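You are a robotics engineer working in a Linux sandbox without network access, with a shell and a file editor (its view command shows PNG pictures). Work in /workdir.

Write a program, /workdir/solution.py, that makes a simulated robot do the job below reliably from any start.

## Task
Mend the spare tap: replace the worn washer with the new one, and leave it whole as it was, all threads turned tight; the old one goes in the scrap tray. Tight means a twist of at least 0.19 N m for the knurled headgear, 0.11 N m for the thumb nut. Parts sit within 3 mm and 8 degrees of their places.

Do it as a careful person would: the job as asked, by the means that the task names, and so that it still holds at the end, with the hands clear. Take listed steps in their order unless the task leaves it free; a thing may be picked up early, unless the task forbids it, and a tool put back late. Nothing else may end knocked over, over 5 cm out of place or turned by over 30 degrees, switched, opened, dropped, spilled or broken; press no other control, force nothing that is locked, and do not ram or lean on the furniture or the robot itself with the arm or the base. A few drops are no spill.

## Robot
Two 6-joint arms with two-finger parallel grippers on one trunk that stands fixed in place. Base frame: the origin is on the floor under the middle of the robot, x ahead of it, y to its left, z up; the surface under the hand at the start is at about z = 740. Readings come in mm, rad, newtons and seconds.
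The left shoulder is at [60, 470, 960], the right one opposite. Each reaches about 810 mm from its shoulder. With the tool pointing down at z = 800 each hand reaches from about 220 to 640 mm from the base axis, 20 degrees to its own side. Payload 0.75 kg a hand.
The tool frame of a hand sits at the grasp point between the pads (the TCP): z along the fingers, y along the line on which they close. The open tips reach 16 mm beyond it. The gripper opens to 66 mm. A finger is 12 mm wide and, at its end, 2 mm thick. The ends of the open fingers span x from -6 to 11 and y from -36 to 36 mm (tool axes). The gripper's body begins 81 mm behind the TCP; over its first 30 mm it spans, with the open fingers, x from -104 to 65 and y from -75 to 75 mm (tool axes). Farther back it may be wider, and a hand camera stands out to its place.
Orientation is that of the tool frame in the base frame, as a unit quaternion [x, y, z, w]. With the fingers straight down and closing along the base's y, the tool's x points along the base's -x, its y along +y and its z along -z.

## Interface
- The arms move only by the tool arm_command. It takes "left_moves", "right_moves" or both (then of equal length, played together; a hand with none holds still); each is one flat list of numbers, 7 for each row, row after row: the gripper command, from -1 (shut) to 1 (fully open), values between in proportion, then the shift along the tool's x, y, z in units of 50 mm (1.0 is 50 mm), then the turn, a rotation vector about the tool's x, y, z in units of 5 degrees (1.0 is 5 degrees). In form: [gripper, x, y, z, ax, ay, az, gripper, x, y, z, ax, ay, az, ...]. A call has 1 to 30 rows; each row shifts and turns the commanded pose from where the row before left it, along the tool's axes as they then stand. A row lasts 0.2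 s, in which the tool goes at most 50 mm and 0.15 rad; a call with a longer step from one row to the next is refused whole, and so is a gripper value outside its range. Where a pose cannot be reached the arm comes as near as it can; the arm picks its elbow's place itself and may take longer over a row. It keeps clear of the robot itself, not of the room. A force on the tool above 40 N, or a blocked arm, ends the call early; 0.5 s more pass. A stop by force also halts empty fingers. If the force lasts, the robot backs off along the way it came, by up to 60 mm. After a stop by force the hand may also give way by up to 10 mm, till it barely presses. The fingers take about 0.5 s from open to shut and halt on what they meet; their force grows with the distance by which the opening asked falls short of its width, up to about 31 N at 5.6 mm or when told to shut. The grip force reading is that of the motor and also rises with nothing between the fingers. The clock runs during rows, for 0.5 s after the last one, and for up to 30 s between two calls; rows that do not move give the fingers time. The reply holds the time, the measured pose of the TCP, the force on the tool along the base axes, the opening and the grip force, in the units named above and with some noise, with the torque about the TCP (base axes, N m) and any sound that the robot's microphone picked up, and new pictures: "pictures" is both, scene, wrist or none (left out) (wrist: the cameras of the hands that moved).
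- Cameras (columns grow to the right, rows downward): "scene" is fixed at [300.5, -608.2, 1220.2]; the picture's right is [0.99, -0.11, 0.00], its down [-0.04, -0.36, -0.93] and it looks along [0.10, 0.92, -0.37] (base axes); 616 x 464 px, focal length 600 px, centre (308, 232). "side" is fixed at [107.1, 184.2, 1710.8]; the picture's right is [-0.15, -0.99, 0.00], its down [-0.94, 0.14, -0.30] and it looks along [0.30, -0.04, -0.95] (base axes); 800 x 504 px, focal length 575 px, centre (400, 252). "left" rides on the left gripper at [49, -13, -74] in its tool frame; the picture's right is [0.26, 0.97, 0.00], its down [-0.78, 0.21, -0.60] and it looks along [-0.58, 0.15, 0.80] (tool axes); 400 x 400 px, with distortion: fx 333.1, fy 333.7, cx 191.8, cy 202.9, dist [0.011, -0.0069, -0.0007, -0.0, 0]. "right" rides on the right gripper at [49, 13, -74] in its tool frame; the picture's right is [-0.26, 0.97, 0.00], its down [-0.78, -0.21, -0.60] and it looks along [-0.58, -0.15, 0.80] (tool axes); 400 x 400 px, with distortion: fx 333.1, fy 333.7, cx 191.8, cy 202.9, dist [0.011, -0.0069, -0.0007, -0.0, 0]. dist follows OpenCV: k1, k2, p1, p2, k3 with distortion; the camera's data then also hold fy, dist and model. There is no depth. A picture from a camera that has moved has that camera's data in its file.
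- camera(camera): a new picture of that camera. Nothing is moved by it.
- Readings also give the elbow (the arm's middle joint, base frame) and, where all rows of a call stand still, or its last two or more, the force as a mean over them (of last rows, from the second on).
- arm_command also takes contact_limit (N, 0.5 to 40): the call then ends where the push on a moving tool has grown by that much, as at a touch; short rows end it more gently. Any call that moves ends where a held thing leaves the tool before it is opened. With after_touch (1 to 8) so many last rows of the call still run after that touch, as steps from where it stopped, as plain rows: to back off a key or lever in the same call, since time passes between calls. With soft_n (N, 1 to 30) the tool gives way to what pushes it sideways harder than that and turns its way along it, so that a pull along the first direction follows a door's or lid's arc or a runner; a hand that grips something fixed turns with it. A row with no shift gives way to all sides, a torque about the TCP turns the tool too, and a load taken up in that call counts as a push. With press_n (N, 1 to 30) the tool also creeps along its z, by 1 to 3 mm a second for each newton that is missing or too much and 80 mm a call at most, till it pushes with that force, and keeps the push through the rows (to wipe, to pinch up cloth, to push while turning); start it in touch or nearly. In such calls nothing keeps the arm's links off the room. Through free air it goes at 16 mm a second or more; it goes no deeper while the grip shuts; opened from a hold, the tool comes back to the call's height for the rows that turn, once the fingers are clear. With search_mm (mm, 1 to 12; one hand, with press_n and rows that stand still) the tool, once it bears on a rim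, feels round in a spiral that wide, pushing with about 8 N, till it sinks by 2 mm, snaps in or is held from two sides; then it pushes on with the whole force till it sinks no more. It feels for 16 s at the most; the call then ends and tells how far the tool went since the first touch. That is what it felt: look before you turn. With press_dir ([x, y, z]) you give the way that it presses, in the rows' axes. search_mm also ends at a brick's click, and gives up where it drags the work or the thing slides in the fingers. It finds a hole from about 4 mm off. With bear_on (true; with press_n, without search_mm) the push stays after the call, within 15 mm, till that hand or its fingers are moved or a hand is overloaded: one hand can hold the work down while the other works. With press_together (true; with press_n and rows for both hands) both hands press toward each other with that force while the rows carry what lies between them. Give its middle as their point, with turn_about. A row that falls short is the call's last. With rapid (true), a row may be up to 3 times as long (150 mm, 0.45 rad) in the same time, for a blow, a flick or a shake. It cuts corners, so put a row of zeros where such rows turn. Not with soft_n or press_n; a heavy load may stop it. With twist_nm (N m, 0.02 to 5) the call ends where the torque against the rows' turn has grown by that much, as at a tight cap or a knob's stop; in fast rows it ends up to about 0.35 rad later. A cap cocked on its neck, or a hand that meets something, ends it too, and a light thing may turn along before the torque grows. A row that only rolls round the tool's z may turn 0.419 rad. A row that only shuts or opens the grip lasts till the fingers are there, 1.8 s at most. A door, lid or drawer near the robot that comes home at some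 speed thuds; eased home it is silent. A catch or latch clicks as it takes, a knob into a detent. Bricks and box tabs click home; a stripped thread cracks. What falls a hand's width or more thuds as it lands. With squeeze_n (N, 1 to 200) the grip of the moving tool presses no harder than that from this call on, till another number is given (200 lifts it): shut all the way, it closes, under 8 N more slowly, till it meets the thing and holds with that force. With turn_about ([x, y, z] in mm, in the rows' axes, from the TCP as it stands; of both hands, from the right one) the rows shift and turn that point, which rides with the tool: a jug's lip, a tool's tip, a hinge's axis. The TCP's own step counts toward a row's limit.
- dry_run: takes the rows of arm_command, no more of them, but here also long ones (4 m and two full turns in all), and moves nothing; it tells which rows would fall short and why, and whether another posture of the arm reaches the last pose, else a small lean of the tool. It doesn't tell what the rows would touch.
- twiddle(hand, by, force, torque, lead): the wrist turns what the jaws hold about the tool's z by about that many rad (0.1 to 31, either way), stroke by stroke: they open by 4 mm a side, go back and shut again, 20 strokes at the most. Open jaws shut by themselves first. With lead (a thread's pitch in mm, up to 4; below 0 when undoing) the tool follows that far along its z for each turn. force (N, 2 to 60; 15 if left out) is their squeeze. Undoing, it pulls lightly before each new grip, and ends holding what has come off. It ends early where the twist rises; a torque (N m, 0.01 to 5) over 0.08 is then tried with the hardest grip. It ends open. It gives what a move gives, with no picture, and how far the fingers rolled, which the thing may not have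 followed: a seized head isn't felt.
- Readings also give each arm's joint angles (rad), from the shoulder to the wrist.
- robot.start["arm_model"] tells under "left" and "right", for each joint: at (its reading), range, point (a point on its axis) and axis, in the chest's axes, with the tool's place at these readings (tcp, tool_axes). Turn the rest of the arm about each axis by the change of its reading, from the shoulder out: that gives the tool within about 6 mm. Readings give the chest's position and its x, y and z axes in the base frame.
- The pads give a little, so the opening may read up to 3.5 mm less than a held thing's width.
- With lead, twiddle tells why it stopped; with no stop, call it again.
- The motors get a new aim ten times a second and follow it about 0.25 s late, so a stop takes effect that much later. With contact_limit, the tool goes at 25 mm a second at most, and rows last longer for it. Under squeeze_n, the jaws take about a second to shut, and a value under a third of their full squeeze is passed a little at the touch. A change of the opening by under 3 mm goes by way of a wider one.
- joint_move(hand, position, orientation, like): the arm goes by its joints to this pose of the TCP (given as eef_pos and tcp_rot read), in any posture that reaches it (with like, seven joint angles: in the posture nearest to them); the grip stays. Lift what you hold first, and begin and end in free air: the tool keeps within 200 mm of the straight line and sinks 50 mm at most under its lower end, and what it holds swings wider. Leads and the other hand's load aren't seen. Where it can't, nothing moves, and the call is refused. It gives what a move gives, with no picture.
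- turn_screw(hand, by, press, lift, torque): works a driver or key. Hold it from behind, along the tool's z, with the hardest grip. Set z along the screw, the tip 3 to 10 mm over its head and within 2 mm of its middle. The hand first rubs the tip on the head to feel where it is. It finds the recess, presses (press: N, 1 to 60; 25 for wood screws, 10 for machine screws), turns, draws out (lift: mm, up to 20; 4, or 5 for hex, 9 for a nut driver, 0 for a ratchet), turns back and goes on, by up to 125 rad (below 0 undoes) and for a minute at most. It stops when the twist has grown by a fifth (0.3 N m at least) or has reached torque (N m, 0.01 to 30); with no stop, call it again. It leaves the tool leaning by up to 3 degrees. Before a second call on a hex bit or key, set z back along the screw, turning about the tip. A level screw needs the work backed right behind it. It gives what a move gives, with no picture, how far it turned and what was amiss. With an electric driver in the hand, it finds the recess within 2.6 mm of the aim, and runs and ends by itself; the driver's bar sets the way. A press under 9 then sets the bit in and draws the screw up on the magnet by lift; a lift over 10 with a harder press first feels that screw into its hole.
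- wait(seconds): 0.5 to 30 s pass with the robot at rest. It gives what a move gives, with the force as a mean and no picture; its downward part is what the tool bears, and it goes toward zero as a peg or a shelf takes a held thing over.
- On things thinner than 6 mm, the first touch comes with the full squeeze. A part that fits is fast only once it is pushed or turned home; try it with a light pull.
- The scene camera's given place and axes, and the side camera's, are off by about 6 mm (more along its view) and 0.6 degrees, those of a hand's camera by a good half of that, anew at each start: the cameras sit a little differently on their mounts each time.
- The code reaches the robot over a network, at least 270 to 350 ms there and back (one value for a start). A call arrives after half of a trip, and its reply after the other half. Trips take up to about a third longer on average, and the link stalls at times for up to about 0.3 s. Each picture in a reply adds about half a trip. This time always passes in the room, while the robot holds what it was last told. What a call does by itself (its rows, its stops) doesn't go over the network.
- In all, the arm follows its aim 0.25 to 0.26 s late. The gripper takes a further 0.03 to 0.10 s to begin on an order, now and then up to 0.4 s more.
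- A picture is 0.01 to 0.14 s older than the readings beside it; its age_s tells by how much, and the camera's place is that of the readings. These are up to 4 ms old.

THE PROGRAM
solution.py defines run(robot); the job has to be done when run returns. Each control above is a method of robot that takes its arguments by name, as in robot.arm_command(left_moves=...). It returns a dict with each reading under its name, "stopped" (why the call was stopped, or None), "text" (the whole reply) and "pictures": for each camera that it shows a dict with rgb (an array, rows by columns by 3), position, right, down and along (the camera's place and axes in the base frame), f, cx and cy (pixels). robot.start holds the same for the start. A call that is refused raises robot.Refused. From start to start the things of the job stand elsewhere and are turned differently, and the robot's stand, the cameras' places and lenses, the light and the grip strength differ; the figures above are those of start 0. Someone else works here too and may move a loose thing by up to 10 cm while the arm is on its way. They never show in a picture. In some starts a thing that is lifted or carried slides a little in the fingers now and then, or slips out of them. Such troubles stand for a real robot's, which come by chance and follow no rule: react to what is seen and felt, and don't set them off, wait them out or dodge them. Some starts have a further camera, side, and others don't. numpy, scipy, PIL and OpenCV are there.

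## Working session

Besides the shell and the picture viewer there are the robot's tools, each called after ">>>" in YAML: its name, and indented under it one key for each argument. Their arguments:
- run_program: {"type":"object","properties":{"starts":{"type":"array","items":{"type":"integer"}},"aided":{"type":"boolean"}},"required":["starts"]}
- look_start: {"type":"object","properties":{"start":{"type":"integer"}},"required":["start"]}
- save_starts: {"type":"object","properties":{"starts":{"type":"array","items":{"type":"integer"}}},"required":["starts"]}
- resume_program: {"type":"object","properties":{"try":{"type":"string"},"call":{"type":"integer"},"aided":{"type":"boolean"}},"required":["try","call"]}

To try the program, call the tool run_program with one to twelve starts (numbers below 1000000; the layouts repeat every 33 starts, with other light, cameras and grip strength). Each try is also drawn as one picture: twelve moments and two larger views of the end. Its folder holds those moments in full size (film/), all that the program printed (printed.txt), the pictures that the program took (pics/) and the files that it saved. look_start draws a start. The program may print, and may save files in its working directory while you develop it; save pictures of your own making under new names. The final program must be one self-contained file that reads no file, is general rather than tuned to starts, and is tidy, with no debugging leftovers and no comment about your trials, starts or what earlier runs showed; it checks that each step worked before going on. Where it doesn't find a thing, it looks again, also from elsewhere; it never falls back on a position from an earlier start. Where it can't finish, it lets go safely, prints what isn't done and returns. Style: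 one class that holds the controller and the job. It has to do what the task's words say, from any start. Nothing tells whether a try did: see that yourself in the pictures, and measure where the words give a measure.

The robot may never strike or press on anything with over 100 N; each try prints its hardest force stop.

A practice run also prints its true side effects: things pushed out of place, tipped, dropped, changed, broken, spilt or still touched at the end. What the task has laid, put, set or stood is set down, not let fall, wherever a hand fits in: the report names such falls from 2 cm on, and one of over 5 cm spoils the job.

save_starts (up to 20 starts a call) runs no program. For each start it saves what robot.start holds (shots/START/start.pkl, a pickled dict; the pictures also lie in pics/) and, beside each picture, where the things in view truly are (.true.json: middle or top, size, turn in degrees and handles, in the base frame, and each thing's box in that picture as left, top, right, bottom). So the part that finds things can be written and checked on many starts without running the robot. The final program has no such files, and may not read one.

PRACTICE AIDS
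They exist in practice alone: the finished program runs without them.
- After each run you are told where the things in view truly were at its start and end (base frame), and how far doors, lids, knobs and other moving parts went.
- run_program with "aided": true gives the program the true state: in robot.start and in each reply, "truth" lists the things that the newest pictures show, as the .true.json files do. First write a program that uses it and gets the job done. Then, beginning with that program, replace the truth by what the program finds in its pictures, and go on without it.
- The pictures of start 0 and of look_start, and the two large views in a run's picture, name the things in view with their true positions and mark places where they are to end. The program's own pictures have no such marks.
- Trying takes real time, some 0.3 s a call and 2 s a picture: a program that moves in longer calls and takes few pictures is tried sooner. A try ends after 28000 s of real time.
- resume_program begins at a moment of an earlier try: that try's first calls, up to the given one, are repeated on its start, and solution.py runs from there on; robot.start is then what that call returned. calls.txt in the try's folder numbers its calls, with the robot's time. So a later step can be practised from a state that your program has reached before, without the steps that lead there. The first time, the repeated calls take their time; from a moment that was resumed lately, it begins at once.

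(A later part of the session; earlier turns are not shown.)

```bash
cd /workdir; wc -l runs/028*/log.txt; grep -E "study_tap|X " runs/028_start2/log.txt | cut -c1-200; grep -E "< study_tap" runs/028_start[013]/log.txt | cut -c1-200 | awk 'NR%10==0||NR%10==9'
```

```text
   550 runs/028_start0/log.txt
   663 runs/028_start1/log.txt
    83 runs/028_start2/log.txt
  1084 runs/028_start3/log.txt
  2380 total
[19 38s]      > study_tap -20 40 250
[21 44s]      < study_tap 0.32 0 1 [0. 0. 0. 0. 0.] [ 0.    3.76 -2.1  -2.76] [ 0.    0.04 -0.09] tap [357.14 144.05] -1.2
[21 44s]      > study_tap 0 30 215
[23 47s]      < study_tap 0.74 1 2 [ 0.76  0.74 -4.76  3.84  0.04] [ 3.63  3.81 -2.03 -2.8 ] [-0.1   0.06 -0.09] tap [354.63 169.37] -6.1
[23 47s]      > study_tap 0 90 185
[25 51s]      < study_tap 26.50 2 3 [ 2.29  1.69 -0.03  1.64 39.86] [21.15  3.82 -1.87 -2.77] [-0.01  0.11 -0.31] tap [344.18 163.9 ] 36.0
[25 51s]      > study_tap 0 70 260
[27 55s]      < study_tap 25.85 2 4 [  3.23  15.25  -0.83 -11.84  34.76] [90.03  3.78 -1.75 -2.8 ] [ 0.07  0.21 -0.18] tap [319.05 198.43] 30.9
[27 55s]      > study_tap 60 20 220
[29 59s]      < study_tap 24.46 2 5 [  3.26  15.18  -0.79 -11.78  34.74] [89.99  3.89 -1.6  -2.72] [ 0.08  0.17 -0.19] tap [318.95 198.28] 30.9
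[29 59s]      > study_tap -60 70 200
[31 66s]      < study_tap 18.20 3 6 [  2.28  14.66   0.04 -15.92  30.41] [80.41  3.8  -2.17 -2.62] [ 0.06  0.21 -0.12] tap [335.61 172.44] 27.1
[31 66s]      > study_tap -120 20 220
[33 71s]      < study_tap 20.59 3 7 [  2.01  15.02   1.54 -20.82  26.64] [79.25  3.65 -2.22 -2.68] [ 0.14  0.56 -0.1 ] tap [342.85 157.33] 24.4
[33 71s]      > study_tap -90 110 185
[35 75s]      < study_tap 19.75 3 8 [  2.03  14.92   1.6  -20.68  26.6 ] [78.98  3.64 -2.12 -2.61] [ 0.12  0.5  -0.11] tap [342.85 157.2 ] 24.4
[35 75s]      > study_tap -170 10 200
[37 81s]      < study_tap 19.02 3 9 [  2.04  14.88   1.63 -20.6   26.55] [78.85  3.63 -2.01 -2.58] [ 0.12  0.46 -0.11] tap [342.77 157.21] 24.4
[37 81s]      > study_tap -45 0 195
[39 87s]      < study_tap 18.36 3 10 [  2.05  14.8    1.66 -20.51  26.54] [78.65  3.61 -2.02 -2.52] [ 0.1   0.43 -0.13] tap [342.85 157.06] 24.4
[39 87s]    X get_bearings the pictures of the tap do not agree
runs/028_start0/log.txt:[29 69s]      < study_tap 0.65 9 9 [-0.07  0.28  2.7  -0.47 -0.29] [-0.   -0.64  0.56  1.49] [0.16 0.25 0.19] tap [431.06  92.08] -0.9
runs/028_start0/log.txt:[31 75s]      < study_tap 0.63 10 10 [-0.11  0.29  2.7  -0.44 -0.29] [-0.28 -0.65  0.56  1.45] [0.16 0.26 0.19] tap [430.95  92.2 ] -0.9
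runs/028_start1/log.txt:[29 67s]      < study_tap 0.51 9 9 [ 0.14  0.04 -1.36  0.38  3.76] [-0.21 -1.06 -0.23  2.83] [ 0.29 -0.12 -0.34] tap [337.13 102.11] 0.4
runs/028_start1/log.txt:[31 73s]      < study_tap 0.50 10 10 [ 0.11  0.07 -1.36  0.38  3.8 ] [-0.33 -1.07 -0.29  2.8 ] [ 0.29 -0.12 -0.35] tap [337.06 102.26] 0.4
runs/028_start3/log.txt:[29 68s]      < study_tap 0.88 9 9 [ 0.59 -0.24 -2.94  0.08 -0.87] [ 0.85 -0.96  0.24 -0.79] [-0.16 -0.11  0.09] tap [342.19 105.75] 0.8
runs/028_start3/log.txt:[31 74s]      < study_tap 0.86 10 10 [ 0.62 -0.26 -2.93  0.07 -0.91] [ 0.96 -1.01  0.23 -0.76] [-0.15 -0.11  0.07] tap [342.23 105.65] 0.8
```

View /workdir/runs/028_start3/film.png

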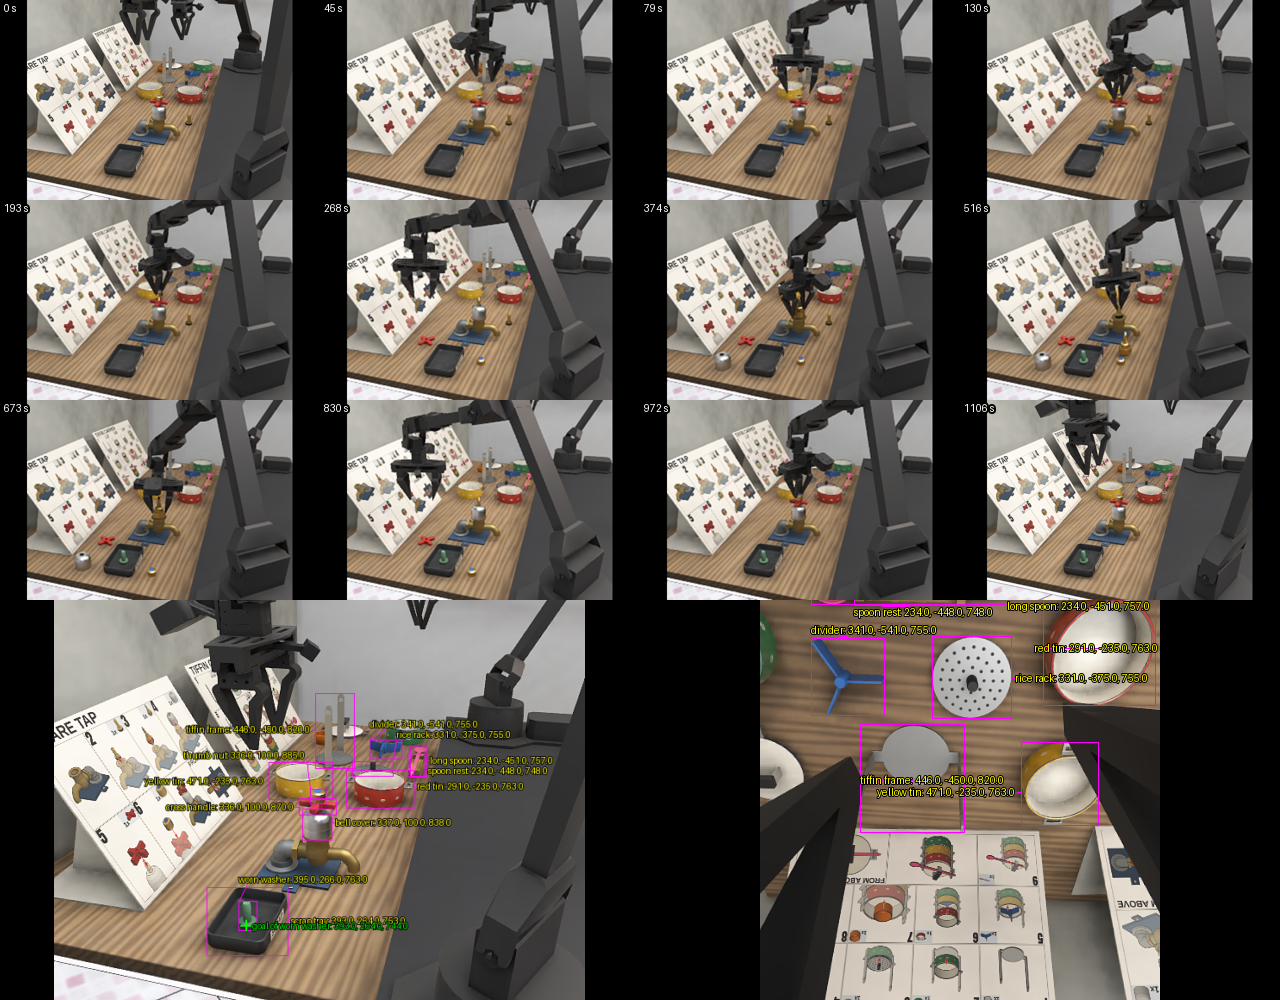

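```bash
cd /workdir && sed -n 60,215p runs/028_start3/log.txt | cut -c1-190
```

```text
[31 74s]      < study_tap 0.86 10 10 [ 0.62 -0.26 -2.93  0.07 -0.91] [ 0.96 -1.01  0.23 -0.76] [-0.15 -0.11  0.07] tap [342.23 105.65] 0.8
[31 74s]      > spot view2 tray
[31 74s]      < spot {pose=<[ 53.36 170.37  -0.  ] y3 l[-0. -0.]> score=0.97} 
[31 74s]      > spot view3 tray
[31 74s]      < spot {pose=<[ 53.62 167.59  -0.  ] y3 l[0. 0.]> score=0.97} 
[31 74s]      > spot view4 tray
[31 74s]      < spot {pose=<[ 54.54 166.58  -0.  ] y3 l[0. 0.]> score=0.95} 
[31 74s]      > spot view5 tray
[31 74s]      < spot {pose=<[ 57.17 167.94  -0.  ] y3 l[-0. -0.]> score=0.65} 
[31 74s]      > spot view2 new washer
[31 74s]      < spot {pose=None score=0.00} 
[31 74s]      > spot view3 new washer
[31 74s]      < spot {pose=None score=0.00} 
[31 74s]      > spot view4 new washer
[31 74s]      < spot {pose=<[ -78.29 -114.88   -0.  ] y-0 l[0. 0.]> score=0.89} 
[31 74s]      > spot view5 new washer
[31 74s]      < spot {pose=<[ -78.05 -116.74   -0.  ] y-0 l[-0.  0.]> score=0.83} 
[31 74s]    MARK take_off ('nut',) 31
[31 74s]    > take_off nut
[31 74s]      > take_from_tap nut
[31 74s]        > inspect nut
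[32 79s]          · move [0.37 1.85 0.14] [-0.1  -0.02 -0.19] <[ -2.26   9.98 180.86] y-81 l[-0.02  0.1 ]> j5 -0.49 F[ 1.9 -3.9 -0.4] Mz 0.06 w 65.9
[33 79s]          · look 16 nut [0. 0.] z137.0 y-90.0 t0
[33 79s]        < inspect {pose=<[ -0.3    0.34 137.13] y-0 l[-0.  0.]> score=0.78 rise=0.63} 
[33 79s]        > unscrew nut 0
[33 79s]          > reach_for nut 136.50 -3.53
[33 79s]            > set_grip 36
[34 81s]            < set_grip  <[ -2.36  10.08 180.86] y-81 l[-0.03  0.1 ]> j5 -0.49 F[ 2.46 -4.19  0.38] Mz 0.06 w 36.0
[35 86s]            · move [ 1.77 -1.63  1.32] [-0.38 -0.35  0.04] <[ -2.17   1.75 179.68] y158 l[-0.35  0.38]> j5 -2.60 F[-0.9  1.5 -1.6] Mz 0.02 w 36.0
[35 86s]            > settle <[ -0.46   0.19 176.5 ] y158 l[0. 0.]> 1.20 3 3
[36 88s]              · trim [-0.84  0.95  0.15] [ 0.05  0.03 -0.04] <[  0.37  -0.75 176.35] y158 l[ 0.03 -0.05]> j5 -2.60 F[ 4.6 -5.4  0.3] Mz 0.01 w 36.0
[37 89s]              · trim [-0.11 -0.41  0.43] [-0.23 -0.15  0.18] <[ -0.32   0.56 176.07] y158 l[-0.15  0.23]> j5 -2.61 F[ 0.8 -1.2  0.2] Mz 0.05 w 36.0
[38 92s]            · move [-0.84  0.53 -1.07] [-0.13  0.15  0.11] <[  0.35  -0.37 157.57] y158 l[0.15 0.13]> j5 -2.60 F[-1.2  0.5 -0.6] Mz 0.05 w 36.0
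[38 92s]            > settle <[ -0.46   0.19 156.5 ] y158 l[0. 0.]> 0.60 1.50 4
[39 93s]              · trim [-0.16 -0.16  1.05] [-0.44 -0.26 -0.01] <[ -0.26   0.27 155.45] y158 l[-0.26  0.44]> j5 -2.60 F[ 1.3 -0.6 -0.6] Mz -0.02 w 36.0
[39 93s]          > regrip nut 136.50 -2.62
[39 93s]            > set_grip 36
[40 95s]            < set_grip  <[ -0.26   0.27 155.55] y158 l[-0.26  0.44]> j5 -2.60 F[ 0.39 -0.19 -1.29] Mz 0.01 w 36.0
[40 95s]            > roll -0.02
[41 96s]            < roll True <[ -0.54   0.68 155.66] y157 l[-0.36  0.59]> j5 -2.62 F[-1.3  1.4 -1.3] Mz 0.05 w 36.0
[41 96s]            > settle <[ -0.46   0.19 156.5 ] y157 l[0. 0.]> 1.00 1.80 3
[41 96s]            > close_on nut <[  0.    0.  136.5] y157 l[0. 0.]>
[41 96s]              > set_grip 0
[42 97s]              < set_grip  <[ -0.76  -0.22 155.72] y157 l[-0.41  0.36]> j5 -2.62 F[ 2.59 -3.68  1.88] Mz 0.1 w 21.9
[42 97s]            < close_on  in_hand [ 0.78 -0.44 19.22] tilt [-0.52 -0.18] part <[  0.   -0.  136.5] y157 l[0. 0.]> w 21.9 
[42 97s]          > roll 5.24
[43 101s]          < roll True <[ -0.25   0.27 156.55] y97 l[-0.27  0.41]> j5 2.61 F[ 0.5 -0.6 -0.1] Mz -0.1 w 21.9
[43 101s]          > regrip nut 137.33 -2.62
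[43 101s]            > set_grip 36
[44 102s]            < set_grip  <[ -0.15   0.27 156.55] y97 l[-0.27  0.41]> j5 2.62 F[-0.24  0.37 -0.53] Mz -0.09 w 35.8
[44 102s]            > roll -5.23
[45 106s]            < roll True <[  1.13  -0.45 156.57] y157 l[0.14 0.13]> j5 -2.61 F[ 3.  -3.9  0.8] Mz 0.08 w 35.8
[45 106s]            > settle <[ -0.46   0.19 157.33] y157 l[0. 0.]> 1.00 1.80 3
[46 108s]              · trim [ 0.27 -0.36  1.  ] [-0.36 -0.41  0.35] <[ -0.66   0.48 156.33] y157 l[-0.41  0.36]> j5 -2.62 F[ 0.4 -1.3 -0.1] Mz 0.05 w 35.8
[46 108s]            > close_on nut <[  0.     0.   137.33] y157 l[0. 0.]>
[46 108s]              > set_grip 0
[47 110s]              < set_grip  <[ -0.97   0.08 156.22] y157 l[-0.43  0.25]> j5 -2.62 F[ 1.53 -2.4   0.86] Mz 0.06 w 21.9
[47 110s]            < close_on  in_hand [ 1.08 -0.28 18.87] tilt [-0.49 -0.06] part <[  0.    -0.   137.33] y157 l[-0. -0.]> w 21.9 
[47 110s]          > roll 5.24
[48 113s]          < roll True <[ -0.47   0.59 157.12] y97 l[-0.41  0.23]> j5 2.62 F[ 0.8 -2.  -0.1] Mz -0.1 w 21.9
[48 113s]          > regrip nut 138.17 -2.62
[48 113s]            > set_grip 36
[49 114s]            < set_grip  <[ -0.17   0.18 157.01] y97 l[-0.32  0.15]> j5 2.62 F[ 2.61 -3.13  0.51] Mz 0.03 w 35.8
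[49 114s]            > roll -5.24
[50 118s]            < roll True <[ -0.47   0.69 156.92] y157 l[-0.43  0.25]> j5 -2.61 F[ 1.5 -1.6  0.3] Mz 0.08 w 35.8
[50 118s]            > settle <[ -0.46   0.19 158.17] y157 l[0. 0.]> 1.00 1.80 3
[50 118s]            > close_on nut <[  0.     0.   138.17] y157 l[0. 0.]>
[50 118s]              > set_grip 0
[51 120s]              < set_grip  <[ -1.07   0.19 156.7 ] y157 l[-0.46  0.14]> j5 -2.62 F[ 2.35 -3.55  0.83] Mz 0.08 w 21.8
[51 120s]            < close_on  in_hand [ 1.21 -0.26 18.53] tilt [-0.47  0.05] part <[  0.    -0.   138.17] y157 l[ 0. -0.]> w 21.8 
[51 120s]          > roll 5.24
[52 123s]          < roll True <[ -0.17   0.49 157.22] y97 l[-0.34  0.17]> j5 2.61 F[ 1.1 -1.2  3.7] Mz -0.06 w 21.8
[52 123s]          > regrip nut 139.00 -2.62
[52 123s]            > set_grip 36
[53 125s]            < set_grip  <[ -0.26   0.78 157.23] y97 l[-0.34  0.32]> j5 2.62 F[-0.01  0.3   0.67] Mz -0.05 w 35.8
[53 125s]            > roll -5.23
[54 129s]            < roll True <[ -0.37   0.71 157.1 ] y158 l[-0.54  0.27]> j5 -2.61 F[ 1.7 -1.7  1. ] Mz 0.05 w 35.8
[54 129s]            > settle <[ -0.46   0.19 159.  ] y158 l[0. 0.]> 1.00 1.80 3
[55 130s]              · trim [-0.25  0.35 -1.49] [ 0.24 -0.28 -0.01] <[ -0.16  -0.12 160.49] y158 l[-0.28 -0.24]> j5 -2.61 F[ 5.2 -5.1  1. ] Mz 0.0 w 35.8
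[55 130s]            > close_on nut <[  0.   0. 139.] y158 l[0. 0.]>
[55 130s]              > set_grip 0
[56 132s]              < set_grip  <[ -0.26  -0.13 160.4 ] y158 l[-0.17 -0.27]> j5 -2.61 F[ 1.8  -2.44  0.95] Mz 0.0 w 21.8
[56 132s]            < close_on  in_hand [ 0.21 -0.34 21.4 ] tilt [-0.06  0.31] part <[  0.  -0. 139.] y158 l[0. 0.]> w 21.8 
[56 132s]          > roll 5.24
[57 136s]          < roll True <[ -0.16  -0.02 161.  ] y97 l[-0.22 -0.23]> j5 2.62 F[-4.9  4.2 -0.2] Mz -0.11 w 21.8
[57 136s]          > regrip nut 139.83 -2.62
[57 136s]            > set_grip 36
[58 137s]            < set_grip  <[ -0.15   0.27 161.02] y97 l[-0.14 -0.15]> j5 2.62 F[-1.65  2.25  0.04] Mz -0.04 w 35.8
[58 137s]            > roll -5.24
[59 141s]            < roll True <[ -0.05   0.18 161.  ] y157 l[-0.26 -0.13]> j5 -2.61 F[ 1.2 -0.9  1.3] Mz 0.06 w 35.8
[59 141s]            > settle <[ -0.46   0.19 159.83] y157 l[0. 0.]> 1.00 1.80 3
[59 141s]            > close_on nut <[  0.     0.   139.83] y157 l[0. 0.]>
[59 141s]              > set_grip 0
[60 142s]              < set_grip  <[ -0.26  -0.1  160.87] y157 l[-0.4  -0.21]> j5 -2.62 F[-1.2   1.22  0.4 ] Mz -0.02 w 21.8
[60 142s]            < close_on  in_hand [ 0.3  -0.32 21.04] tilt [-0.29  0.35] part <[  0.    -0.   139.83] y157 l[-0.  0.]> w 21.8 
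[60 142s]          > roll 5.24
[61 146s]          < roll True <[ -0.25  -0.34 161.4 ] y97 l[-0.14 -0.31]> j5 2.61 F[ 3.5 -3.7  5.1] Mz -0.12 w 21.8
[61 146s]          > regrip nut 140.67 -2.62
[61 146s]            > set_grip 36
[62 148s]            < set_grip  <[  0.05  -0.53 161.3 ] y97 l[-0.13 -0.32]> j5 2.62 F[ 2.15 -2.3   1.89] Mz -0.06 w 35.8
[62 148s]            > roll -5.24
[63 151s]            < roll True <[ -0.25  -0.12 161.09] y157 l[-0.29 -0.24]> j5 -2.61 F[-0.1  0.4 -0.1] Mz 0.06 w 35.8
[63 151s]            > settle <[ -0.46   0.19 160.67] y157 l[0. 0.]> 1.00 1.80 3
[63 151s]            > close_on nut <[  0.     0.   140.67] y157 l[0. 0.]>
[63 151s]              > set_grip 0
[64 153s]              < set_grip  <[ -0.45  -0.32 160.99] y157 l[-0.29 -0.24]> j5 -2.62 F[-0.99  0.58  0.55] Mz 0.11 w 21.8
[64 153s]            < close_on  in_hand [ 0.35 -0.59 20.32] tilt [-0.17  0.33] part <[ -0.     0.   140.67] y157 l[-0.  0.]> w 21.8 
[64 153s]          > roll 5.24
[65 156s]          < roll True <[ -0.24  -0.43 161.69] y97 l[-0.22 -0.23]> j5 2.61 F[-1.1 -0.8  2.8] Mz -0.08 w 21.8
[65 156s]          > regrip nut 141.50 -2.62
[65 156s]            > set_grip 36
[66 158s]            < set_grip  <[ -0.14  -0.55 161.61] y97 l[-0.06 -0.23]> j5 2.62 F[-0.14  0.38  1.1 ] Mz 0.02 w 36.6
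[66 158s]            > roll -5.23
[67 162s]            < roll True <[ -0.65   0.59 161.2 ] y158 l[-0.37 -0.11]> j5 -2.61 F[-3.3  4.4  0.4] Mz 0.08 w 36.6
[67 162s]            > settle <[ -0.46   0.19 161.5 ] y158 l[0. 0.]> 1.00 1.80 3
[67 162s]            > close_on nut <[  0.    0.  141.5] y158 l[0. 0.]>
[67 162s]              > set_grip 0
[68 163s]              < set_grip  <[ -0.75   0.09 161.18] y157 l[-0.4  -0.21]> j5 -2.62 F[-1.37  0.71  1.95] Mz 0.07 w 21.8
[68 163s]            < close_on  in_hand [ 0.83 -0.33 19.67] tilt [-0.29  0.35] part <[  0.    0.  141.5] y158 l[0. 0.]> w 21.8 
[68 163s]          > roll 5.24
[69 167s]          < roll True <[ -0.13   0.48 161.81] y97 l[-0.23 -0.06]> j5 2.61 F[-2.   2.1  2.2] Mz -0.13 w 21.8
[69 167s]          > regrip nut 142.33 -2.62
[69 167s]            > set_grip 36
[70 168s]            < set_grip  <[ -0.04   0.48 161.71] y97 l[-0.23 -0.07]> j5 2.61 F[-1.5   1.46  1.34] Mz -0.08 w 35.7
[70 168s]            > roll -5.23
[71 172s]            < roll True <[  0.36   0.08 161.51] y158 l[-0.14 -0.15]> j5 -2.61 F[ 1.1 -0.4  1.2] Mz 0.04 w 35.7
[71 172s]            > settle <[ -0.46   0.19 162.33] y158 l[0. 0.]> 1.00 1.80 3
[71 172s]            > close_on nut <[  0.     0.   142.33] y158 l[0. 0.]>
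[71 172s]              > set_grip 0
[72 173s]              < set_grip  <[ -0.04  -0.13 161.41] y158 l[-0.14 -0.15]> j5 -2.61 F[-0.64  0.58  0.84] Mz -0.01 w 21.6
[72 173s]            < close_on  in_hand [ 0.01 -0.2  19.08] tilt [-0.08  0.2 ] part <[  0.     0.   142.33] y158 l[ 0. -0.]> w 21.6 
[72 173s]          > roll 5.24
[73 177s]          < roll True <[  0.05  -0.43 161.7 ] y97 l[-0.14 -0.31]> j5 2.61 F[ 0.1 -0.9  1.8] Mz -0.06 w 21.6
[73 177s]          > regrip nut 143.00 -2.62
[73 177s]            > set_grip 36
[74 178s]            < set_grip  <[  0.34  -0.54 161.6 ] y97 l[-0.05 -0.39]> j5 2.61 F[ 1.04 -1.22  1.93] Mz -0.01 w 36.6
[74 178s]            > roll -5.23
[75 182s]            < roll True <[  0.45  -0.33 161.21] y158 l[-0.05 -0.29]> j5 -2.60 F[ 2.5 -3.5  1.4] Mz 0.03 w 36.6
[75 182s]            > settle <[ -0.46   0.19 163.  ] y158 l[0. 0.]> 1.00 1.80 3
[76 184s]              · trim [ 0.33 -0.78  0.2 ] [ 0.11 -0.37 -0.02] <[ -0.73   0.99 162.8 ] y158 l[-0.37 -0.11]> j5 -2.60 F[-1.7  0.3 -0.9] Mz 0.04 w 36.6
[76 184s]            > close_on nut <[  0.   0. 143.] y158 l[0. 0.]>
[76 184s]              > set_grip 0
[77 186s]              < set_grip  <[ -0.93   0.19 162.98] y158 l[-0.39 -0.23]> j5 -2.60 F[ 1.   -2.16  0.67] Mz 0.05 w 21.8
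[77 186s]            < close_on  in_hand [ 1.03 -0.3  19.98] tilt [-0.27  0.35] part <[  0.   0. 143.] y158 l[ 0. -0.]> w 21.8 
[77 186s]          > comes_up
[78 188s]            · trim [-0.72  0.5   0.26] [ 0.44  0.51 -0.02] <[ -0.39  -0.16 168.71] y158 l[ 0.12 -0.67]> j5 -2.60 F[ 2.1 -3.1  0.5] Mz 0.03 w 21.8
[78 188s]          < comes_up True 
[78 188s]        > draw_out
[79 189s]          · move [ 1.2  -2.15  2.26] [-0.66 -0.33  0.07] <[ -2.02   2.1  168.23] y158 l[-0.71  0.44]> j5 -2.60 F[-3.1  3.  -1.2] Mz 0.07 w 21.8
[80 192s]          · trim [-0.09  0.79  1.51] [ 0.24  0.08 -0.02] <[ -0.87  -0.52 168.97] y158 l[-0.3  -0.46]> j5 -2.60 F[ 0.4 -0.2 -1.3] Mz -0.03 w 21.8
[81 193s]          · move [ 0.59 -1.46  2.39] [-0.42 -0.26  0.05] <[ -1.36   0.79 175.59] y158 l[-0.56 -0.05]> j5 -2.60 F[-1.6  1.4 -1. ] Mz 0.01 w 21.8
[81 193s]        > check_hold
[82 193s]          · look 17 nut [-1.  1.] z155.0 y141.0 t0
[82 193s]        < check_hold view17 in_hand [ 0.36  0.13 20.23] tilt [-0.88 -0.04] part <[ -1.27   0.53 155.36] y158 l[-0.24  0.42]> w 21.8 score 0.85
[82 193s]      > free_place nut
[82 193s]      < free_place <[-47.18 134.24  20.23] y1 l[ 0.88 -0.03]> 
```

```bash
cd /workdir && cat > tools/lg.sh <<'E'
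#!/bin/bash
# lg.sh run from_call to_call [extra exclude pattern]
awk -v a=$2 -v b=$3 '{n=substr($1,2)+0; if(n>=a&&n<=b)print}' runs/$1/log.txt | grep -vE "> (set_grip|settle|roll|close_on|check_hold|spot|comes_up|sink|free_place|best_grasp)|< set_grip|MARK${4:+|$4}" | sed -E 's/ +/ /g; s/\[ /[/g; s/ \]/]/g; s/ F\[/ F[/; s/ j5 / j/; s/^\[([0-9]+) [0-9]+s\]/\1/' | cut -c1-170
E
chmod +x tools/lg.sh; tools/lg.sh 028_start3 82 215 "regrip|< roll|close_on"
```

```text
82 · look 17 nut [-1. 1.] z155.0 y141.0 t0
82 < check_hold view17 in_hand [0.36 0.13 20.23] tilt [-0.88 -0.04] part <[-1.27 0.53 155.36] y158 l[-0.24 0.42]> w 21.8 score 0.85
82 < free_place <[-47.18 134.24 20.23] y1 l[0.88 -0.03]> 
82 > stand <[-47.18 134.24 20.23] y1 l[0.88 -0.03]>
84 · move [1.19 0.84 0.62] [0.27 0.1 -0.3] <[-48.4 133.49 177.61] y1 l[0.98 -0.3]> j0.82 F[1.3 -3. -0.5] Mz 0.03 w 21.8
85 · move [-1.34 -2.06 0.4] [-0.19 0.08 -0.28] <[-45.87 136.23 49.84] y1 l[0.96 0.17]> j0.82 F[1.4 -0.3 -1.9] Mz -0.03 w 21.8
86 · look 18 nut [-43. 138.] z29.0 y-15.0 t1
86 < check_hold view18 in_hand [1.4 0.26 19.6] tilt [0.12 -0.41] part <[-46.95 136.53 30.22] y1 l[-1.07 -0.58]> w 21.8 score 0.89
87 · move [-0.61 0.39 -0.5] [0.22 -0.11 -0.17] <[-45.13 133.93 24.1] y1 l[-0.23 -0.63]> j0.78 F[-0.1 -0.6 -1.1] Mz -0.05 w 21.8
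88 · trim [0.22 0.07 -1.18] [0.24 -0.48 0.19] <[-45.84 134.24 20.27] y0 l[-0.6 -0.64]> j0.76 F[-2.3 2. 3.] Mz -0.05 w 21.8
90 · move [-0.97 1.66 -0.52] [0.23 -0. -0.45] <[-43.96 132.4 40.9] y1 l[-0.37 -0.88]> j0.77 F[-0.4 -1.5 -2.6] Mz 0.03 w 35.7
91 · move [-0.18 -3.18 -0.12] [-0.26 0.25 -0.04] <[-43.83 135.54 174.12] y1 l[-0.11 -0.62]> j0.78 F[-1.8 1.8 -1.5] Mz 0.03 w 35.7
91 > take_off handle
91 > take_from_tap handle
91 > inspect handle
92 · move [-0.57 -1.35 1.93] [-0.4 -0.24 -0.29] <[-1.29 13.13 172.07] y-81 l[-0.24 0.4]> j-0.49 F[0.6 0.2 -0.8] Mz -0.01 w 35.7
93 · look 19 handle [0. 0.] z124.0 y-90.0 t0
93 < inspect {pose=<[-0.36 -0.27 124.15] y1 l[0. -0.]> score=0.93 rise=0.15} 
93 > reach_for handle 124 -0.77
95 · move [-0.08 -0.18 1.86] [-0.08 0.04 -0.06] <[2.22 -1.93 172.14] y-44 l[0.04 0.08]> j0.16 F[-4.5 4.7 -1.8] Mz 0.04 w 49.8
96 · move [0.28 0.17 1.49] [-0.25 -0.15 0.02] <[1.9 -2.31 160.51] y-44 l[-0.15 0.25]> j0.15 F[-1.3 2.6 -1.] Mz 0.02 w 49.8
97 · move [-1.4 2.09 -0.27] [0.31 0.21 0.02] <[3.52 -4.13 142.27] y-44 l[0.21 -0.31]> j0.15 F[0.5 -1.2 0.2] Mz -0.09 w 49.8
98 · trim [-1.3 1.36 -0.18] [0.16 0.14 -0.09] <[3.42 -3.43 142.18] y-44 l[0.15 -0.16]> j0.16 F[2.1 -2.2 1.3] Mz 0.0 w 49.8
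99 · trim [1.16 -1.42 -0.3] [-0.61 -0.53 -0.11] <[1.08 -0.78 142.29] y-44 l[-0.53 0.61]> j0.16 F[-1.2 2. -0.8] Mz 0.04 w 49.8
100 · trim [-0.38 -0.12 -0.2] [-0.18 -0.09 -0.1] <[2.55 -2.01 142.2] y-44 l[-0.09 0.18]> j0.16 F[0.6 -0.5 -0.1] Mz 0.04 w 49.8
101 > draw_out
102 · move [1.8 -1.29 1.06] [-0.26 -0.24 0.01] <[0.53 -1.01 154.72] y-44 l[-0.33 0.43]> j0.16 F[-3.1 4.1 -2.5] Mz 0.01 w 28.6
103 · trim [-0.24 -0.1 0.59] [0.22 0.31 -0.19] <[2.4 -2.04 155.23] y-44 l[0.22 -0.04]> j0.16 F[0.5 -0.9 -1.4] Mz 0.06 w 28.6
104 · move [1.38 -1.01 3.25] [-0.32 -0.32 -0.19] <[0.98 -1.3 166.02] y-44 l[-0.41 0.49]> j0.16 F[0. -1.3 -2.1] Mz 0.03 w 28.6
105 · trim [0.17 -0.57 2.75] [-0.19 -0.01 0.18] <[2.08 -1.71 166.54] y-44 l[-0.09 0.37]> j0.15 F[1.3 -2.1 -1.] Mz -0.05 w 28.6
106 · move [0.27 -0.87 1.71] [-0.5 -0.27 -0.19] <[1.91 -1. 174.56] y-44 l[-0.37 0.87]> j0.16 F[-2.4 2.7 -1.5] Mz 0.0 w 28.6
107 · look 20 handle [0. 1.] z155.0 y-90.0 t3
107 < check_hold view20 in_hand [3.24 -0.34 17.79] tilt [-1.77 1.2] part <[-0.78 1.29 156.82] y-0 l[2.48 -1.24]> w 28.6 score 0.95
107 < free_place <[153.29 76.71 17.89] y-78 l[1.54 -1.49]> 
107 > stand <[153.29 76.71 17.89] y-78 l[1.54 -1.49]>
108 · move [0.89 -0.82 1.96] [0.12 -0.35 -0.06] <[152.5 77.57 173.84] y-78 l[1.19 -1.61]> j-0.77 F[-8.9 5.4 -3.] Mz 0.01 w 28.5
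109 · move [-1.53 1.24 -1.45] [0.24 0.03 0.1] <[154.8 75.54 49.35] y-78 l[1.56 -1.73]> j-0.78 F[-4.5 2.4 0.3] Mz -0.05 w 28.5
110 · look 21 handle [157. 76.] z32.0 y-125.0 t1
110 < check_hold view21 in_hand [3.62 -0.41 18.07] tilt [-2.51 1.45] part <[154.17 78.45 31.16] y-34 l[0.36 -0.43]> w 28.5 score 0.95
111 · move [-2.08 0.06 0.11] [0.08 0.11 0.1] <[155.34 76.54 22.1] y-78 l[2.03 -2.24]> j-0.78 F[-1.3 1.2 -0.1] Mz 0.02 w 28.5
112 · trim [-0.46 -0.3 0.63] [-0.02 -0.4 -0.04] <[153.88 76.87 17.08] y-78 l[1.53 -2.14]> j-0.78 F[-2.9 1.6 -0.3] Mz 0.01 w 28.5
114 · move [-0.85 0.77 1.8] [-0.04 -0.12 -0.1] <[155.22 75.97 35.37] y-78 l[1.58 -2.25]> j-0.79 F[1.4 -2.1 -1.7] Mz 0.08 w 50.6
115 · move [0.16 -1.19 2.01] [-0.04 0.15 -0.47] <[155.03 77.15 171.99] y-78 l[1.74 -2.2]> j-0.77 F[1.7 -1.3 -0.9] Mz 0.08 w 50.6
115 > take_off bell
115 > take_from_tap bell
115 > inspect bell
116 · move [0.49 0.05 -0.43] [-0.28 0.26 0.28] <[-2.43 11.75 174.43] y-81 l[0.26 0.28]> j-0.50 F[0.4 0. -1.3] Mz 0.05 w 50.6
117 · look 22 bell [0. 0.] z78.0 y-90.0 t0
117 < inspect {pose=<[-0.36 0.15 78.59] y-0 l[-0. 0.]> score=0.83 rise=0.59} 
117 > reach_for bell 78 -0.91
119 · move [0.72 -2.53 -0.95] [-0.32 -0.29 -0.02] <[0.55 0.9 174.95] y-52 l[-0.29 0.32]> j0.01 F[-3.3 4.3 -2.6] Mz -0.07 w 65.9
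120 · move [-1.52 1.03 -1.17] [0.33 0.22 -0.28] <[2.71 -2.55 128.17] y-52 l[0.22 -0.33]> j0.02 F[-1.9 2.5 0.1] Mz -0.01 w 65.9
121 · trim [0.36 -0.63 1.72] [-0.34 -0.36 -0.02] <[0.92 -1.01 125.28] y-52 l[-0.36 0.34]> j0.01 F[-0.4 1. -1.7] Mz -0.01 w 65.9
122 · move [-0.83 0.8 -0.96] [0.06 0.06 0.11] <[2.04 -2.37 107.96] y-52 l[0.06 -0.06]> j0.01 F[-0.4 0.6 0.1] Mz -0.01 w 65.9
123 · trim [0.05 -0.09 1.55] [-0.24 -0.31 -0.14] <[1.23 -1.53 105.45] y-52 l[-0.31 0.24]> j0.02 F[-3.8 3.2 -1.] Mz 0.03 w 65.9
124 · trim [-0.17 0.46 0.66] [-0.04 -0.15 0.01] <[1.42 -2.05 106.34] y-52 l[-0.15 0.04]> j0.01 F[-1.3 0.9 0.1] Mz 0.05 w 65.9
125 > draw_out
126 · move [-0.09 0.37 0.42] [0.18 -0.07 -0.07] <[1.29 -1.73 117.26] y-52 l[-0.22 0.12]> j0.01 F[0.5 0.3 -0.8] Mz 0.02 w 46.7
127 · move [-1.01 0.89 0.59] [0.06 0.01 -0.15] <[2.16 -2.32 128.08] y-52 l[-0.14 0.24]> j0.02 F[1.8 -2.3 -1.7] Mz 0.04 w 46.7
128 · move [-1.6 0.5 1.97] [0.08 0.13 0.04] <[2.69 -1.92 137.7] y-52 l[-0.02 0.21]> j0.01 F[4.7 -5.7 -0.5] Mz -0.02 w 46.7
129 · trim [1.12 -0.65 1.6] [-0.12 -0.53 0.02] <[0.3 -0.87 138.06] y-52 l[-0.68 0.42]> j0.01 F[1.4 -0.5 -1.] Mz 0.09 w 46.7
130 · move [1.17 -2.06 3.54] [-0.53 -0.31 -0.21] <[-0.71 0.93 183.12] y-52 l[-1. 0.94]> j0.01 F[-1.4 1.1 -3.1] Mz -0.04 w 46.7
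131 · look 23 bell [-2. 3.] z154.0 y-90.0 t1
131 < check_hold view23 in_hand [1.93 0.01 29.14] tilt [0.6 0.07] part <[-2.39 2.94 154.03] y0 l[0.68 -0.43]> w 46.7 score 0.81
131 < free_place <[164.5 210.78 29.12] y41 l[-0.5 -0.34]> 
131 > stand <[164.5 210.78 29.12] y41 l[-0.5 -0.34]>
132 · move [-0.35 0.4 0.12] [-0.01 0.01 -0.03] <[-0.37 0.53 187.02] y-52 l[-0.99 0.95]> j0.01 F[0.9 -0.7 -1.5] Mz 0.03 w 46.7
133 · move [2.12 -0.25 -1.67] [0.41 -0.35 0.07] <[162.56 211.23 188.79] y41 l[-0.85 -0.75]> j1.05 F[-3.8 1.5 -3.3] Mz 0.05 w 46.7
134 · move [-4.07 1.07 -2.26] [0.41 0.49 -0.13] <[168.32 209.92 61.38] y41 l[-0.01 -0.75]> j1.05 F[6.3 -1.2 -1.4] Mz -0.01 w 46.7
135 · look 24 bell [170. 205.] z34.0 y3.0 t1
135 < check_hold view24 in_hand [1.88 0.24 29.22] tilt [0.54 0.41] part <[166.74 208.49 32.18] y93 l[-0.67 0.71]> w 46.7 score 0.80
136 · move [0.51 -0.73 0.47] [0.12 -0.11 0.02] <[164.24 211.2 32.72] y41 l[-0.79 -0.16]> j1.05 F[0.9 -0.5 -1.4] Mz -0.03 w 46.7
137 · trim [1.17 -1.18 1.86] [-0.04 -0.31 0.15] <[163.68 211.57 26.83] y41 l[-0.98 -0.]> j1.05 F[-1.2 0.8 -0.9] Mz -0.02 w 46.7
139 · move [-0.7 -0.81 1.04] [-0.25 0.2 0.27] <[164.6 210.93 45.83] y40 l[-0.74 -0.21]> j1.04 F[2.8 -1.2 -0.8] Mz 0.02 w 65.8
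140 · move [-0.16 -1.37 0.51] [-0.21 -0.03 -0.23] <[164.76 212.27 173.49] y41 l[-0.77 -0.01]> j1.05 F[1.1 0.1 -0.9] Mz -0.01 w 65.8
140 > take_off headgear
140 > take_from_tap headgear
140 > inspect headgear
141 · move [1.63 -1.6 -2.58] [-0.21 0.52 -0.13] <[-3.61 13.41 176.58] y-81 l[0.52 0.21]> j-0.49 F[-5.6 7. -0.6] Mz 0.05 w 65.8
142 · look 25 headgear [0. 0.] z70.0 y-90.0 t0
142 < inspect {pose=<[-0.04 -0.28 69.53] y0 l[-0. -0.]> score=0.46 rise=-0.47} 
142 > unscrew headgear 0
142 > reach_for headgear 70 -3.53
144 · move [-1.51 -0.4 0.42] [-0.18 0.07 -0.02] <[1.04 0.56 173.58] y158 l[0.07 0.18]> j-2.60 F[-2.6 2.7 -2.] Mz -0.04 w 51.8
145 · move [-1.89 1.58 -1.2] [0.08 0.14 0.04] <[1.4 -1.38 119.2] y158 l[0.14 -0.08]> j-2.60 F[-1.6 0.7 -0.7] Mz 0.05 w 51.8
146 · trim [-0.8 0.69 1.92] [-0.23 -0.28 0.05] <[0.38 -0.54 116.08] y158 l[-0.28 0.23]> j-2.60 F[0.7 -1.3 -1.6] Mz 0.03 w 51.8
147 · move [-1.78 0.88 0.01] [-0.1 0.12 0.05] <[1.3 -0.71 97.99] y158 l[0.12 0.1]> j-2.60 F[3.8 -5. -0.4] Mz -0.06 w 51.8
148 · trim [0.41 0.01 -0.05] [-0.21 -0.45 0.17] <[-0.8 0.14 98.05] y158 l[-0.45 0.21]> j-2.61 F[-2.2 1.4 -0.1] Mz 0.03 w 51.8
167 · trim [-0.12 -0.13 -0.08] [-0.05 -0.12 0.09] <[-0.33 0.31 104.08] y157 l[-0.12 0.05]> j-2.61 F[3.3 -5.6 0.1] Mz 0.03 w 52.3
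169 · trim [0.37 -1.08 1.98] [-0.15 -0.08 0.09] <[-1.37 0.81 107.99] y157 l[-0.22 0.08]> j-2.61 F[1.7 -2. -2.1] Mz 0.07 w 37.3
169 < comes_up True 
169 > draw_out
170 · move [1.68 -1.61 3.2] [-0.34 -0.37 -0.06] <[-2.53 1.24 115.78] y157 l[-0.51 0.28]> j-2.61 F[2.1 -2.3 -2.5] Mz 0.05 w 37.3
171 · trim [0.08 -0.88 2.97] [-0.14 0.06 -0.05] <[-1.14 0.61 116.01] y157 l[-0.09 0.07]> j-2.61 F[3.7 -4.9 -2.2] Mz 0.01 w 37.3
172 · move [1.73 -2.31 2.56] [-0.5 -0.43 0.1] <[-2.55 1.87 127.41] y157 l[-0.57 0.44]> j-2.62 F[-0.7 1.3 -2.5] Mz -0.07 w 37.3
173 · trim [0.38 -0.87 3.07] [-0.07 -0.05 0.12] <[-1.39 0.63 126.9] y157 l[-0.2 0.01]> j-2.62 F[2.8 -3.3 -3.3] Mz -0.04 w 37.3
174 · move [0.55 -1.56 2.24] [-0.29 -0.16 -0.06] <[-1.86 2.06 134.73] y157 l[-0.35 0.29]> j-2.61 F[3.9 -4.3 -2.4] Mz -0.01 w 37.3
175 · look 26 headgear [-1. 2.] z106.0 y26.0 t0
175 < check_hold view26 in_hand [-0.38 0.29 26.37] tilt [0.94 -0.46] part <[-2.49 2.07 108.36] y157 l[1.4 -0.24]> w 37.3 score 0.79
175 < free_place <[-47.26 84.25 26.37] y-50 l[-0.96 0.43]> 
175 > stand <[-47.26 84.25 26.37] y-50 l[-0.96 0.43]>
176 · move [0.36 0.34 0.2] [0.24 -0.02 0.19] <[-47.61 84.02 135.17] y-50 l[-0.98 0.19]> j-0.00 F[4.2 -5.4 -1.8] Mz -0.08 w 37.3
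177 · move [0.84 -0.26 -1.68] [0. -0.11 -0.06] <[-48.04 84.51 58.05] y-50 l[-1.07 0.42]> j0.00 F[-0.9 1.3 -1.7] Mz 0.07 w 37.3
178 · look 27 headgear [-45. 86.] z29.0 y179.0 t1
178 < check_hold view27 in_hand [-0.08 0.56 26.31] tilt [2.86 -1.34] part <[-48.05 85.01 31.74] y-50 l[-1.8 0.9]> w 37.3 score 0.87
179 · move [-0.7 -1.68 -0.01] [-0.07 0.02 0.] <[-45.7 85.09 30.29] y-50 l[-2.85 1.4]> j-0.03 F[-1.2 2.1 -1.3] Mz -0.06 w 37.3
180 · trim [-0.97 -1.22 -2.87] [0.29 -0.04 -0.1] <[-45.41 84.79 28.66] y-50 l[-2.91 1.03]> j-0.03 F[-4.1 3.7 4.7] Mz 0.0 w 37.3
182 · move [-1.65 1.48 -0.81] [0.17 0.11 -0.01] <[-43.22 82.23 49.34] y-50 l[-2.7 0.55]> j-0.03 F[3.4 -3.1 -2.] Mz -0.07 w 52.3
183 · move [-0.01 -0.04 -0.44] [0.09 0.03 -0.24] <[-43.22 82.29 125.44] y-50 l[-2.67 0.45]> j-0.02 F[0.1 -2.1 -0.7] Mz 0.01 w 52.3
183 > take_off worn washer
183 > take_from_tap worn washer
183 > inspect worn washer
184 · move [-0.93 -0.97 0.28] [-0.25 -0.12 0.07] <[-0.95 12.78 124.72] y-81 l[-0.12 0.25]> j-0.50 F[-2.8 3. -1.2] Mz -0.06 w 52.3
185 · look 28 worn washer [0. 0.] z58.0 y-90.0 t0
185 < inspect {pose=<[-0.77 -0.01 58.01] y0 l[-0. 0.]> score=0.73 rise=0.01} 
185 > reach_for worn washer 58 -0.91
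187 · move [-0.76 -0.22 0.81] [0.02 0.1 0.15] <[2.28 -1.75 124.19] y-52 l[0.1 -0.02]> j0.01 F[-1.9 3.9 -1.] Mz -0.07 w 30.2
188 · trim [-0.45 -0.01 0.74] [-0.27 -0.27 -0.08] <[2.02 -2.01 118.26] y-52 l[-0.27 0.27]> j0.01 F[-1. 0.7 -0.8] Mz 0.03 w 30.2
189 · move [-1.3 0.7 -1.34] [0.07 0.03 0.05] <[2.82 -2.66 100.34] y-52 l[0.03 -0.07]> j0.01 F[-0.5 0.2 -0.1] Mz 0.01 w 30.2
190 · trim [0.31 -0.83 1.38] [-0.34 -0.54 0.31] <[1.31 -1.21 97.62] y-53 l[-0.54 0.34]> j0.01 F[-1.4 0.5 -0.3] Mz -0.13 w 30.2
191 · trim [-0.02 0.89 1.09] [0.08 -0.23 0.06] <[1.59 -2.85 97.91] y-52 l[-0.23 -0.08]> j0.01 F[0.1 -0.4 -1.2] Mz 0.06 w 30.2
192 · trim [-0.35 0.04 0.37] [-0.18 -0.22 -0.2] <[1.92 -2.04 98.63] y-52 l[-0.22 0.18]> j0.02 F[-0.5 -0.9 -0.4] Mz -0.04 w 30.2
193 > draw_out
194 · move [0.82 -0.84 2.47] [-0.38 -0.44 0.17] <[1.2 -1.58 108.72] y-52 l[-0.71 0.46]> j0.01 F[-1.4 1. -2.3] Mz 0.07 w 10.6
195 · move [-0.94 1. 3.19] [0.05 0.01 0.11] <[2.63 -3.1 120.53] y-52 l[-0.26 0.02]> j0.01 F[4.2 -4.7 -1.9] Mz 0.01 w 10.6
196 · move [2.32 -3.76 3.19] [-0.74 -0.38 -0.01] <[0.58 0.13 134.5] y-52 l[-0.64 0.76]> j0.02 F[-2.2 2.8 -3.1] Mz 0.0 w 10.6
197 · look 29 worn washer [-1. 3.] z94.0 y-90.0 t1
197 < check_hold view29 in_hand [2.56 0. 40.36] tilt [1.9 -0.11] part <[-1.44 2.69 94.18] y-0 l[-0.61 0.67]> w 10.6 score 0.94
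197 > scrap
198 · move [-1.02 4.81 -2.15] [0.81 0.6 0.07] <[18.83 184.2 178.7] y-30 l[-1.1 0.06]> j0.01 F[4.4 -3. 0.9] Mz 0.04 w 10.6
199 · look 30 worn washer [19. 185.] z138.0 y-68.0 t1
199 < spot {pose=<[52.65 167.18 0.] y3 l[-0. 0.]> score=0.95} 
199 > stand <[57.02 165.68 44.26] y-30 l[-1.69 0.87]>
200 · move [2.26 -1.25 -0.12] [-0.05 -0.28 -0.01] <[54.96 166.89 137.47] y-30 l[-1.97 0.92]> j0.01 F[-4. 2.3 -0.3] Mz -0.04 w 10.6
201 · move [-0.55 0.32 -1.89] [0.1 0.08 -0.28] <[57.52 165.45 76.15] y-30 l[-1.62 0.76]> j0.02 F[0.6 -0.9 -0.5] Mz 0.0 w 10.6
202 · look 31 worn washer [57. 166.] z36.0 y-68.0 t2
202 < check_hold view31 in_hand [2.93 -0.17 39.74] tilt [2.23 -0.52] part <[53.78 167.3 36.53] y22 l[-0.57 -0.09]> w 10.6 score 0.98
203 · move [3.23 -1.08 0.77] [-0.27 -0.62 0.09] <[54.95 166.67 46.76] y-30 l[-2.81 0.95]> j-0.00 F[-4.2 3.2 -0.8] Mz 0.02 w 10.6
204 · trim [-0.87 0.68 -0.44] [0.03 0.36 0.01] <[58.37 165.11 43.56] y-30 l[-1.82 0.66]> j0.00 F[-0.3 0.1 1.8] Mz -0.04 w 10.6
206 · move [-0.83 0.37 0.47] [0.02 0.02 0.11] <[59.69 164.64 63.19] y-31 l[-1.69 0.61]> j0.00 F[1.4 0.3 -0.8] Mz -0.01 w 29.6
207 · move [1.65 0.3 0.64] [0.09 -0.07 -0.06] <[58.06 164.36 112.36] y-31 l[-1.76 0.52]> j0.00 F[-1. 0.6 -1.7] Mz 0.01 w 29.6
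207 > put_on new washer
207 > fetch new washer
208 < best_grasp <[-75.97 -115.81 41.] y-22 l[0. 0.]> 
209 · move [-3.95 -0.61 3.81] [-0.48 0.57 0.03] <[-86.03 -109.67 109.19] y-22 l[0.57 0.48]> j0.82 F[1. -0.7 0.2] Mz 0.05 w 65.6
210 · move [-2.6 3.36 -2.15] [0.62 0.23 -0.05] <[-87.32 -113.45 108.15] y-22 l[0.23 -0.62]> j0.82 F[0. -1. 0.5] Mz 0.06 w 65.6
211 · look 32 new washer [-81. -115.] z0.0 y-128.0 t0
211 < spot {pose=<[-80.85 -116.75 -0.] y-0 l[-0. 0.]> score=0.94} 
213 · move [-1.21 -0.08 1.78] [-0.11 -0.08 -0.19] <[-77.3 -117.62 59.22] y-22 l[-0.08 0.11]> j0.80 F[-2.9 9.1 1.3] Mz 0.03 w 29.6
214 · move [-0.45 0.95 0.54] [-0. -0.26 -0.21] <[-78.03 -118.63 40.46] y-22 l[-0.26 0.]> j0.80 F[-2.2 5.4 0.] Mz 0.06 w 29.6
215 · look 33 new washer [-81. -115.] z0.0 y-128.0 t0
```

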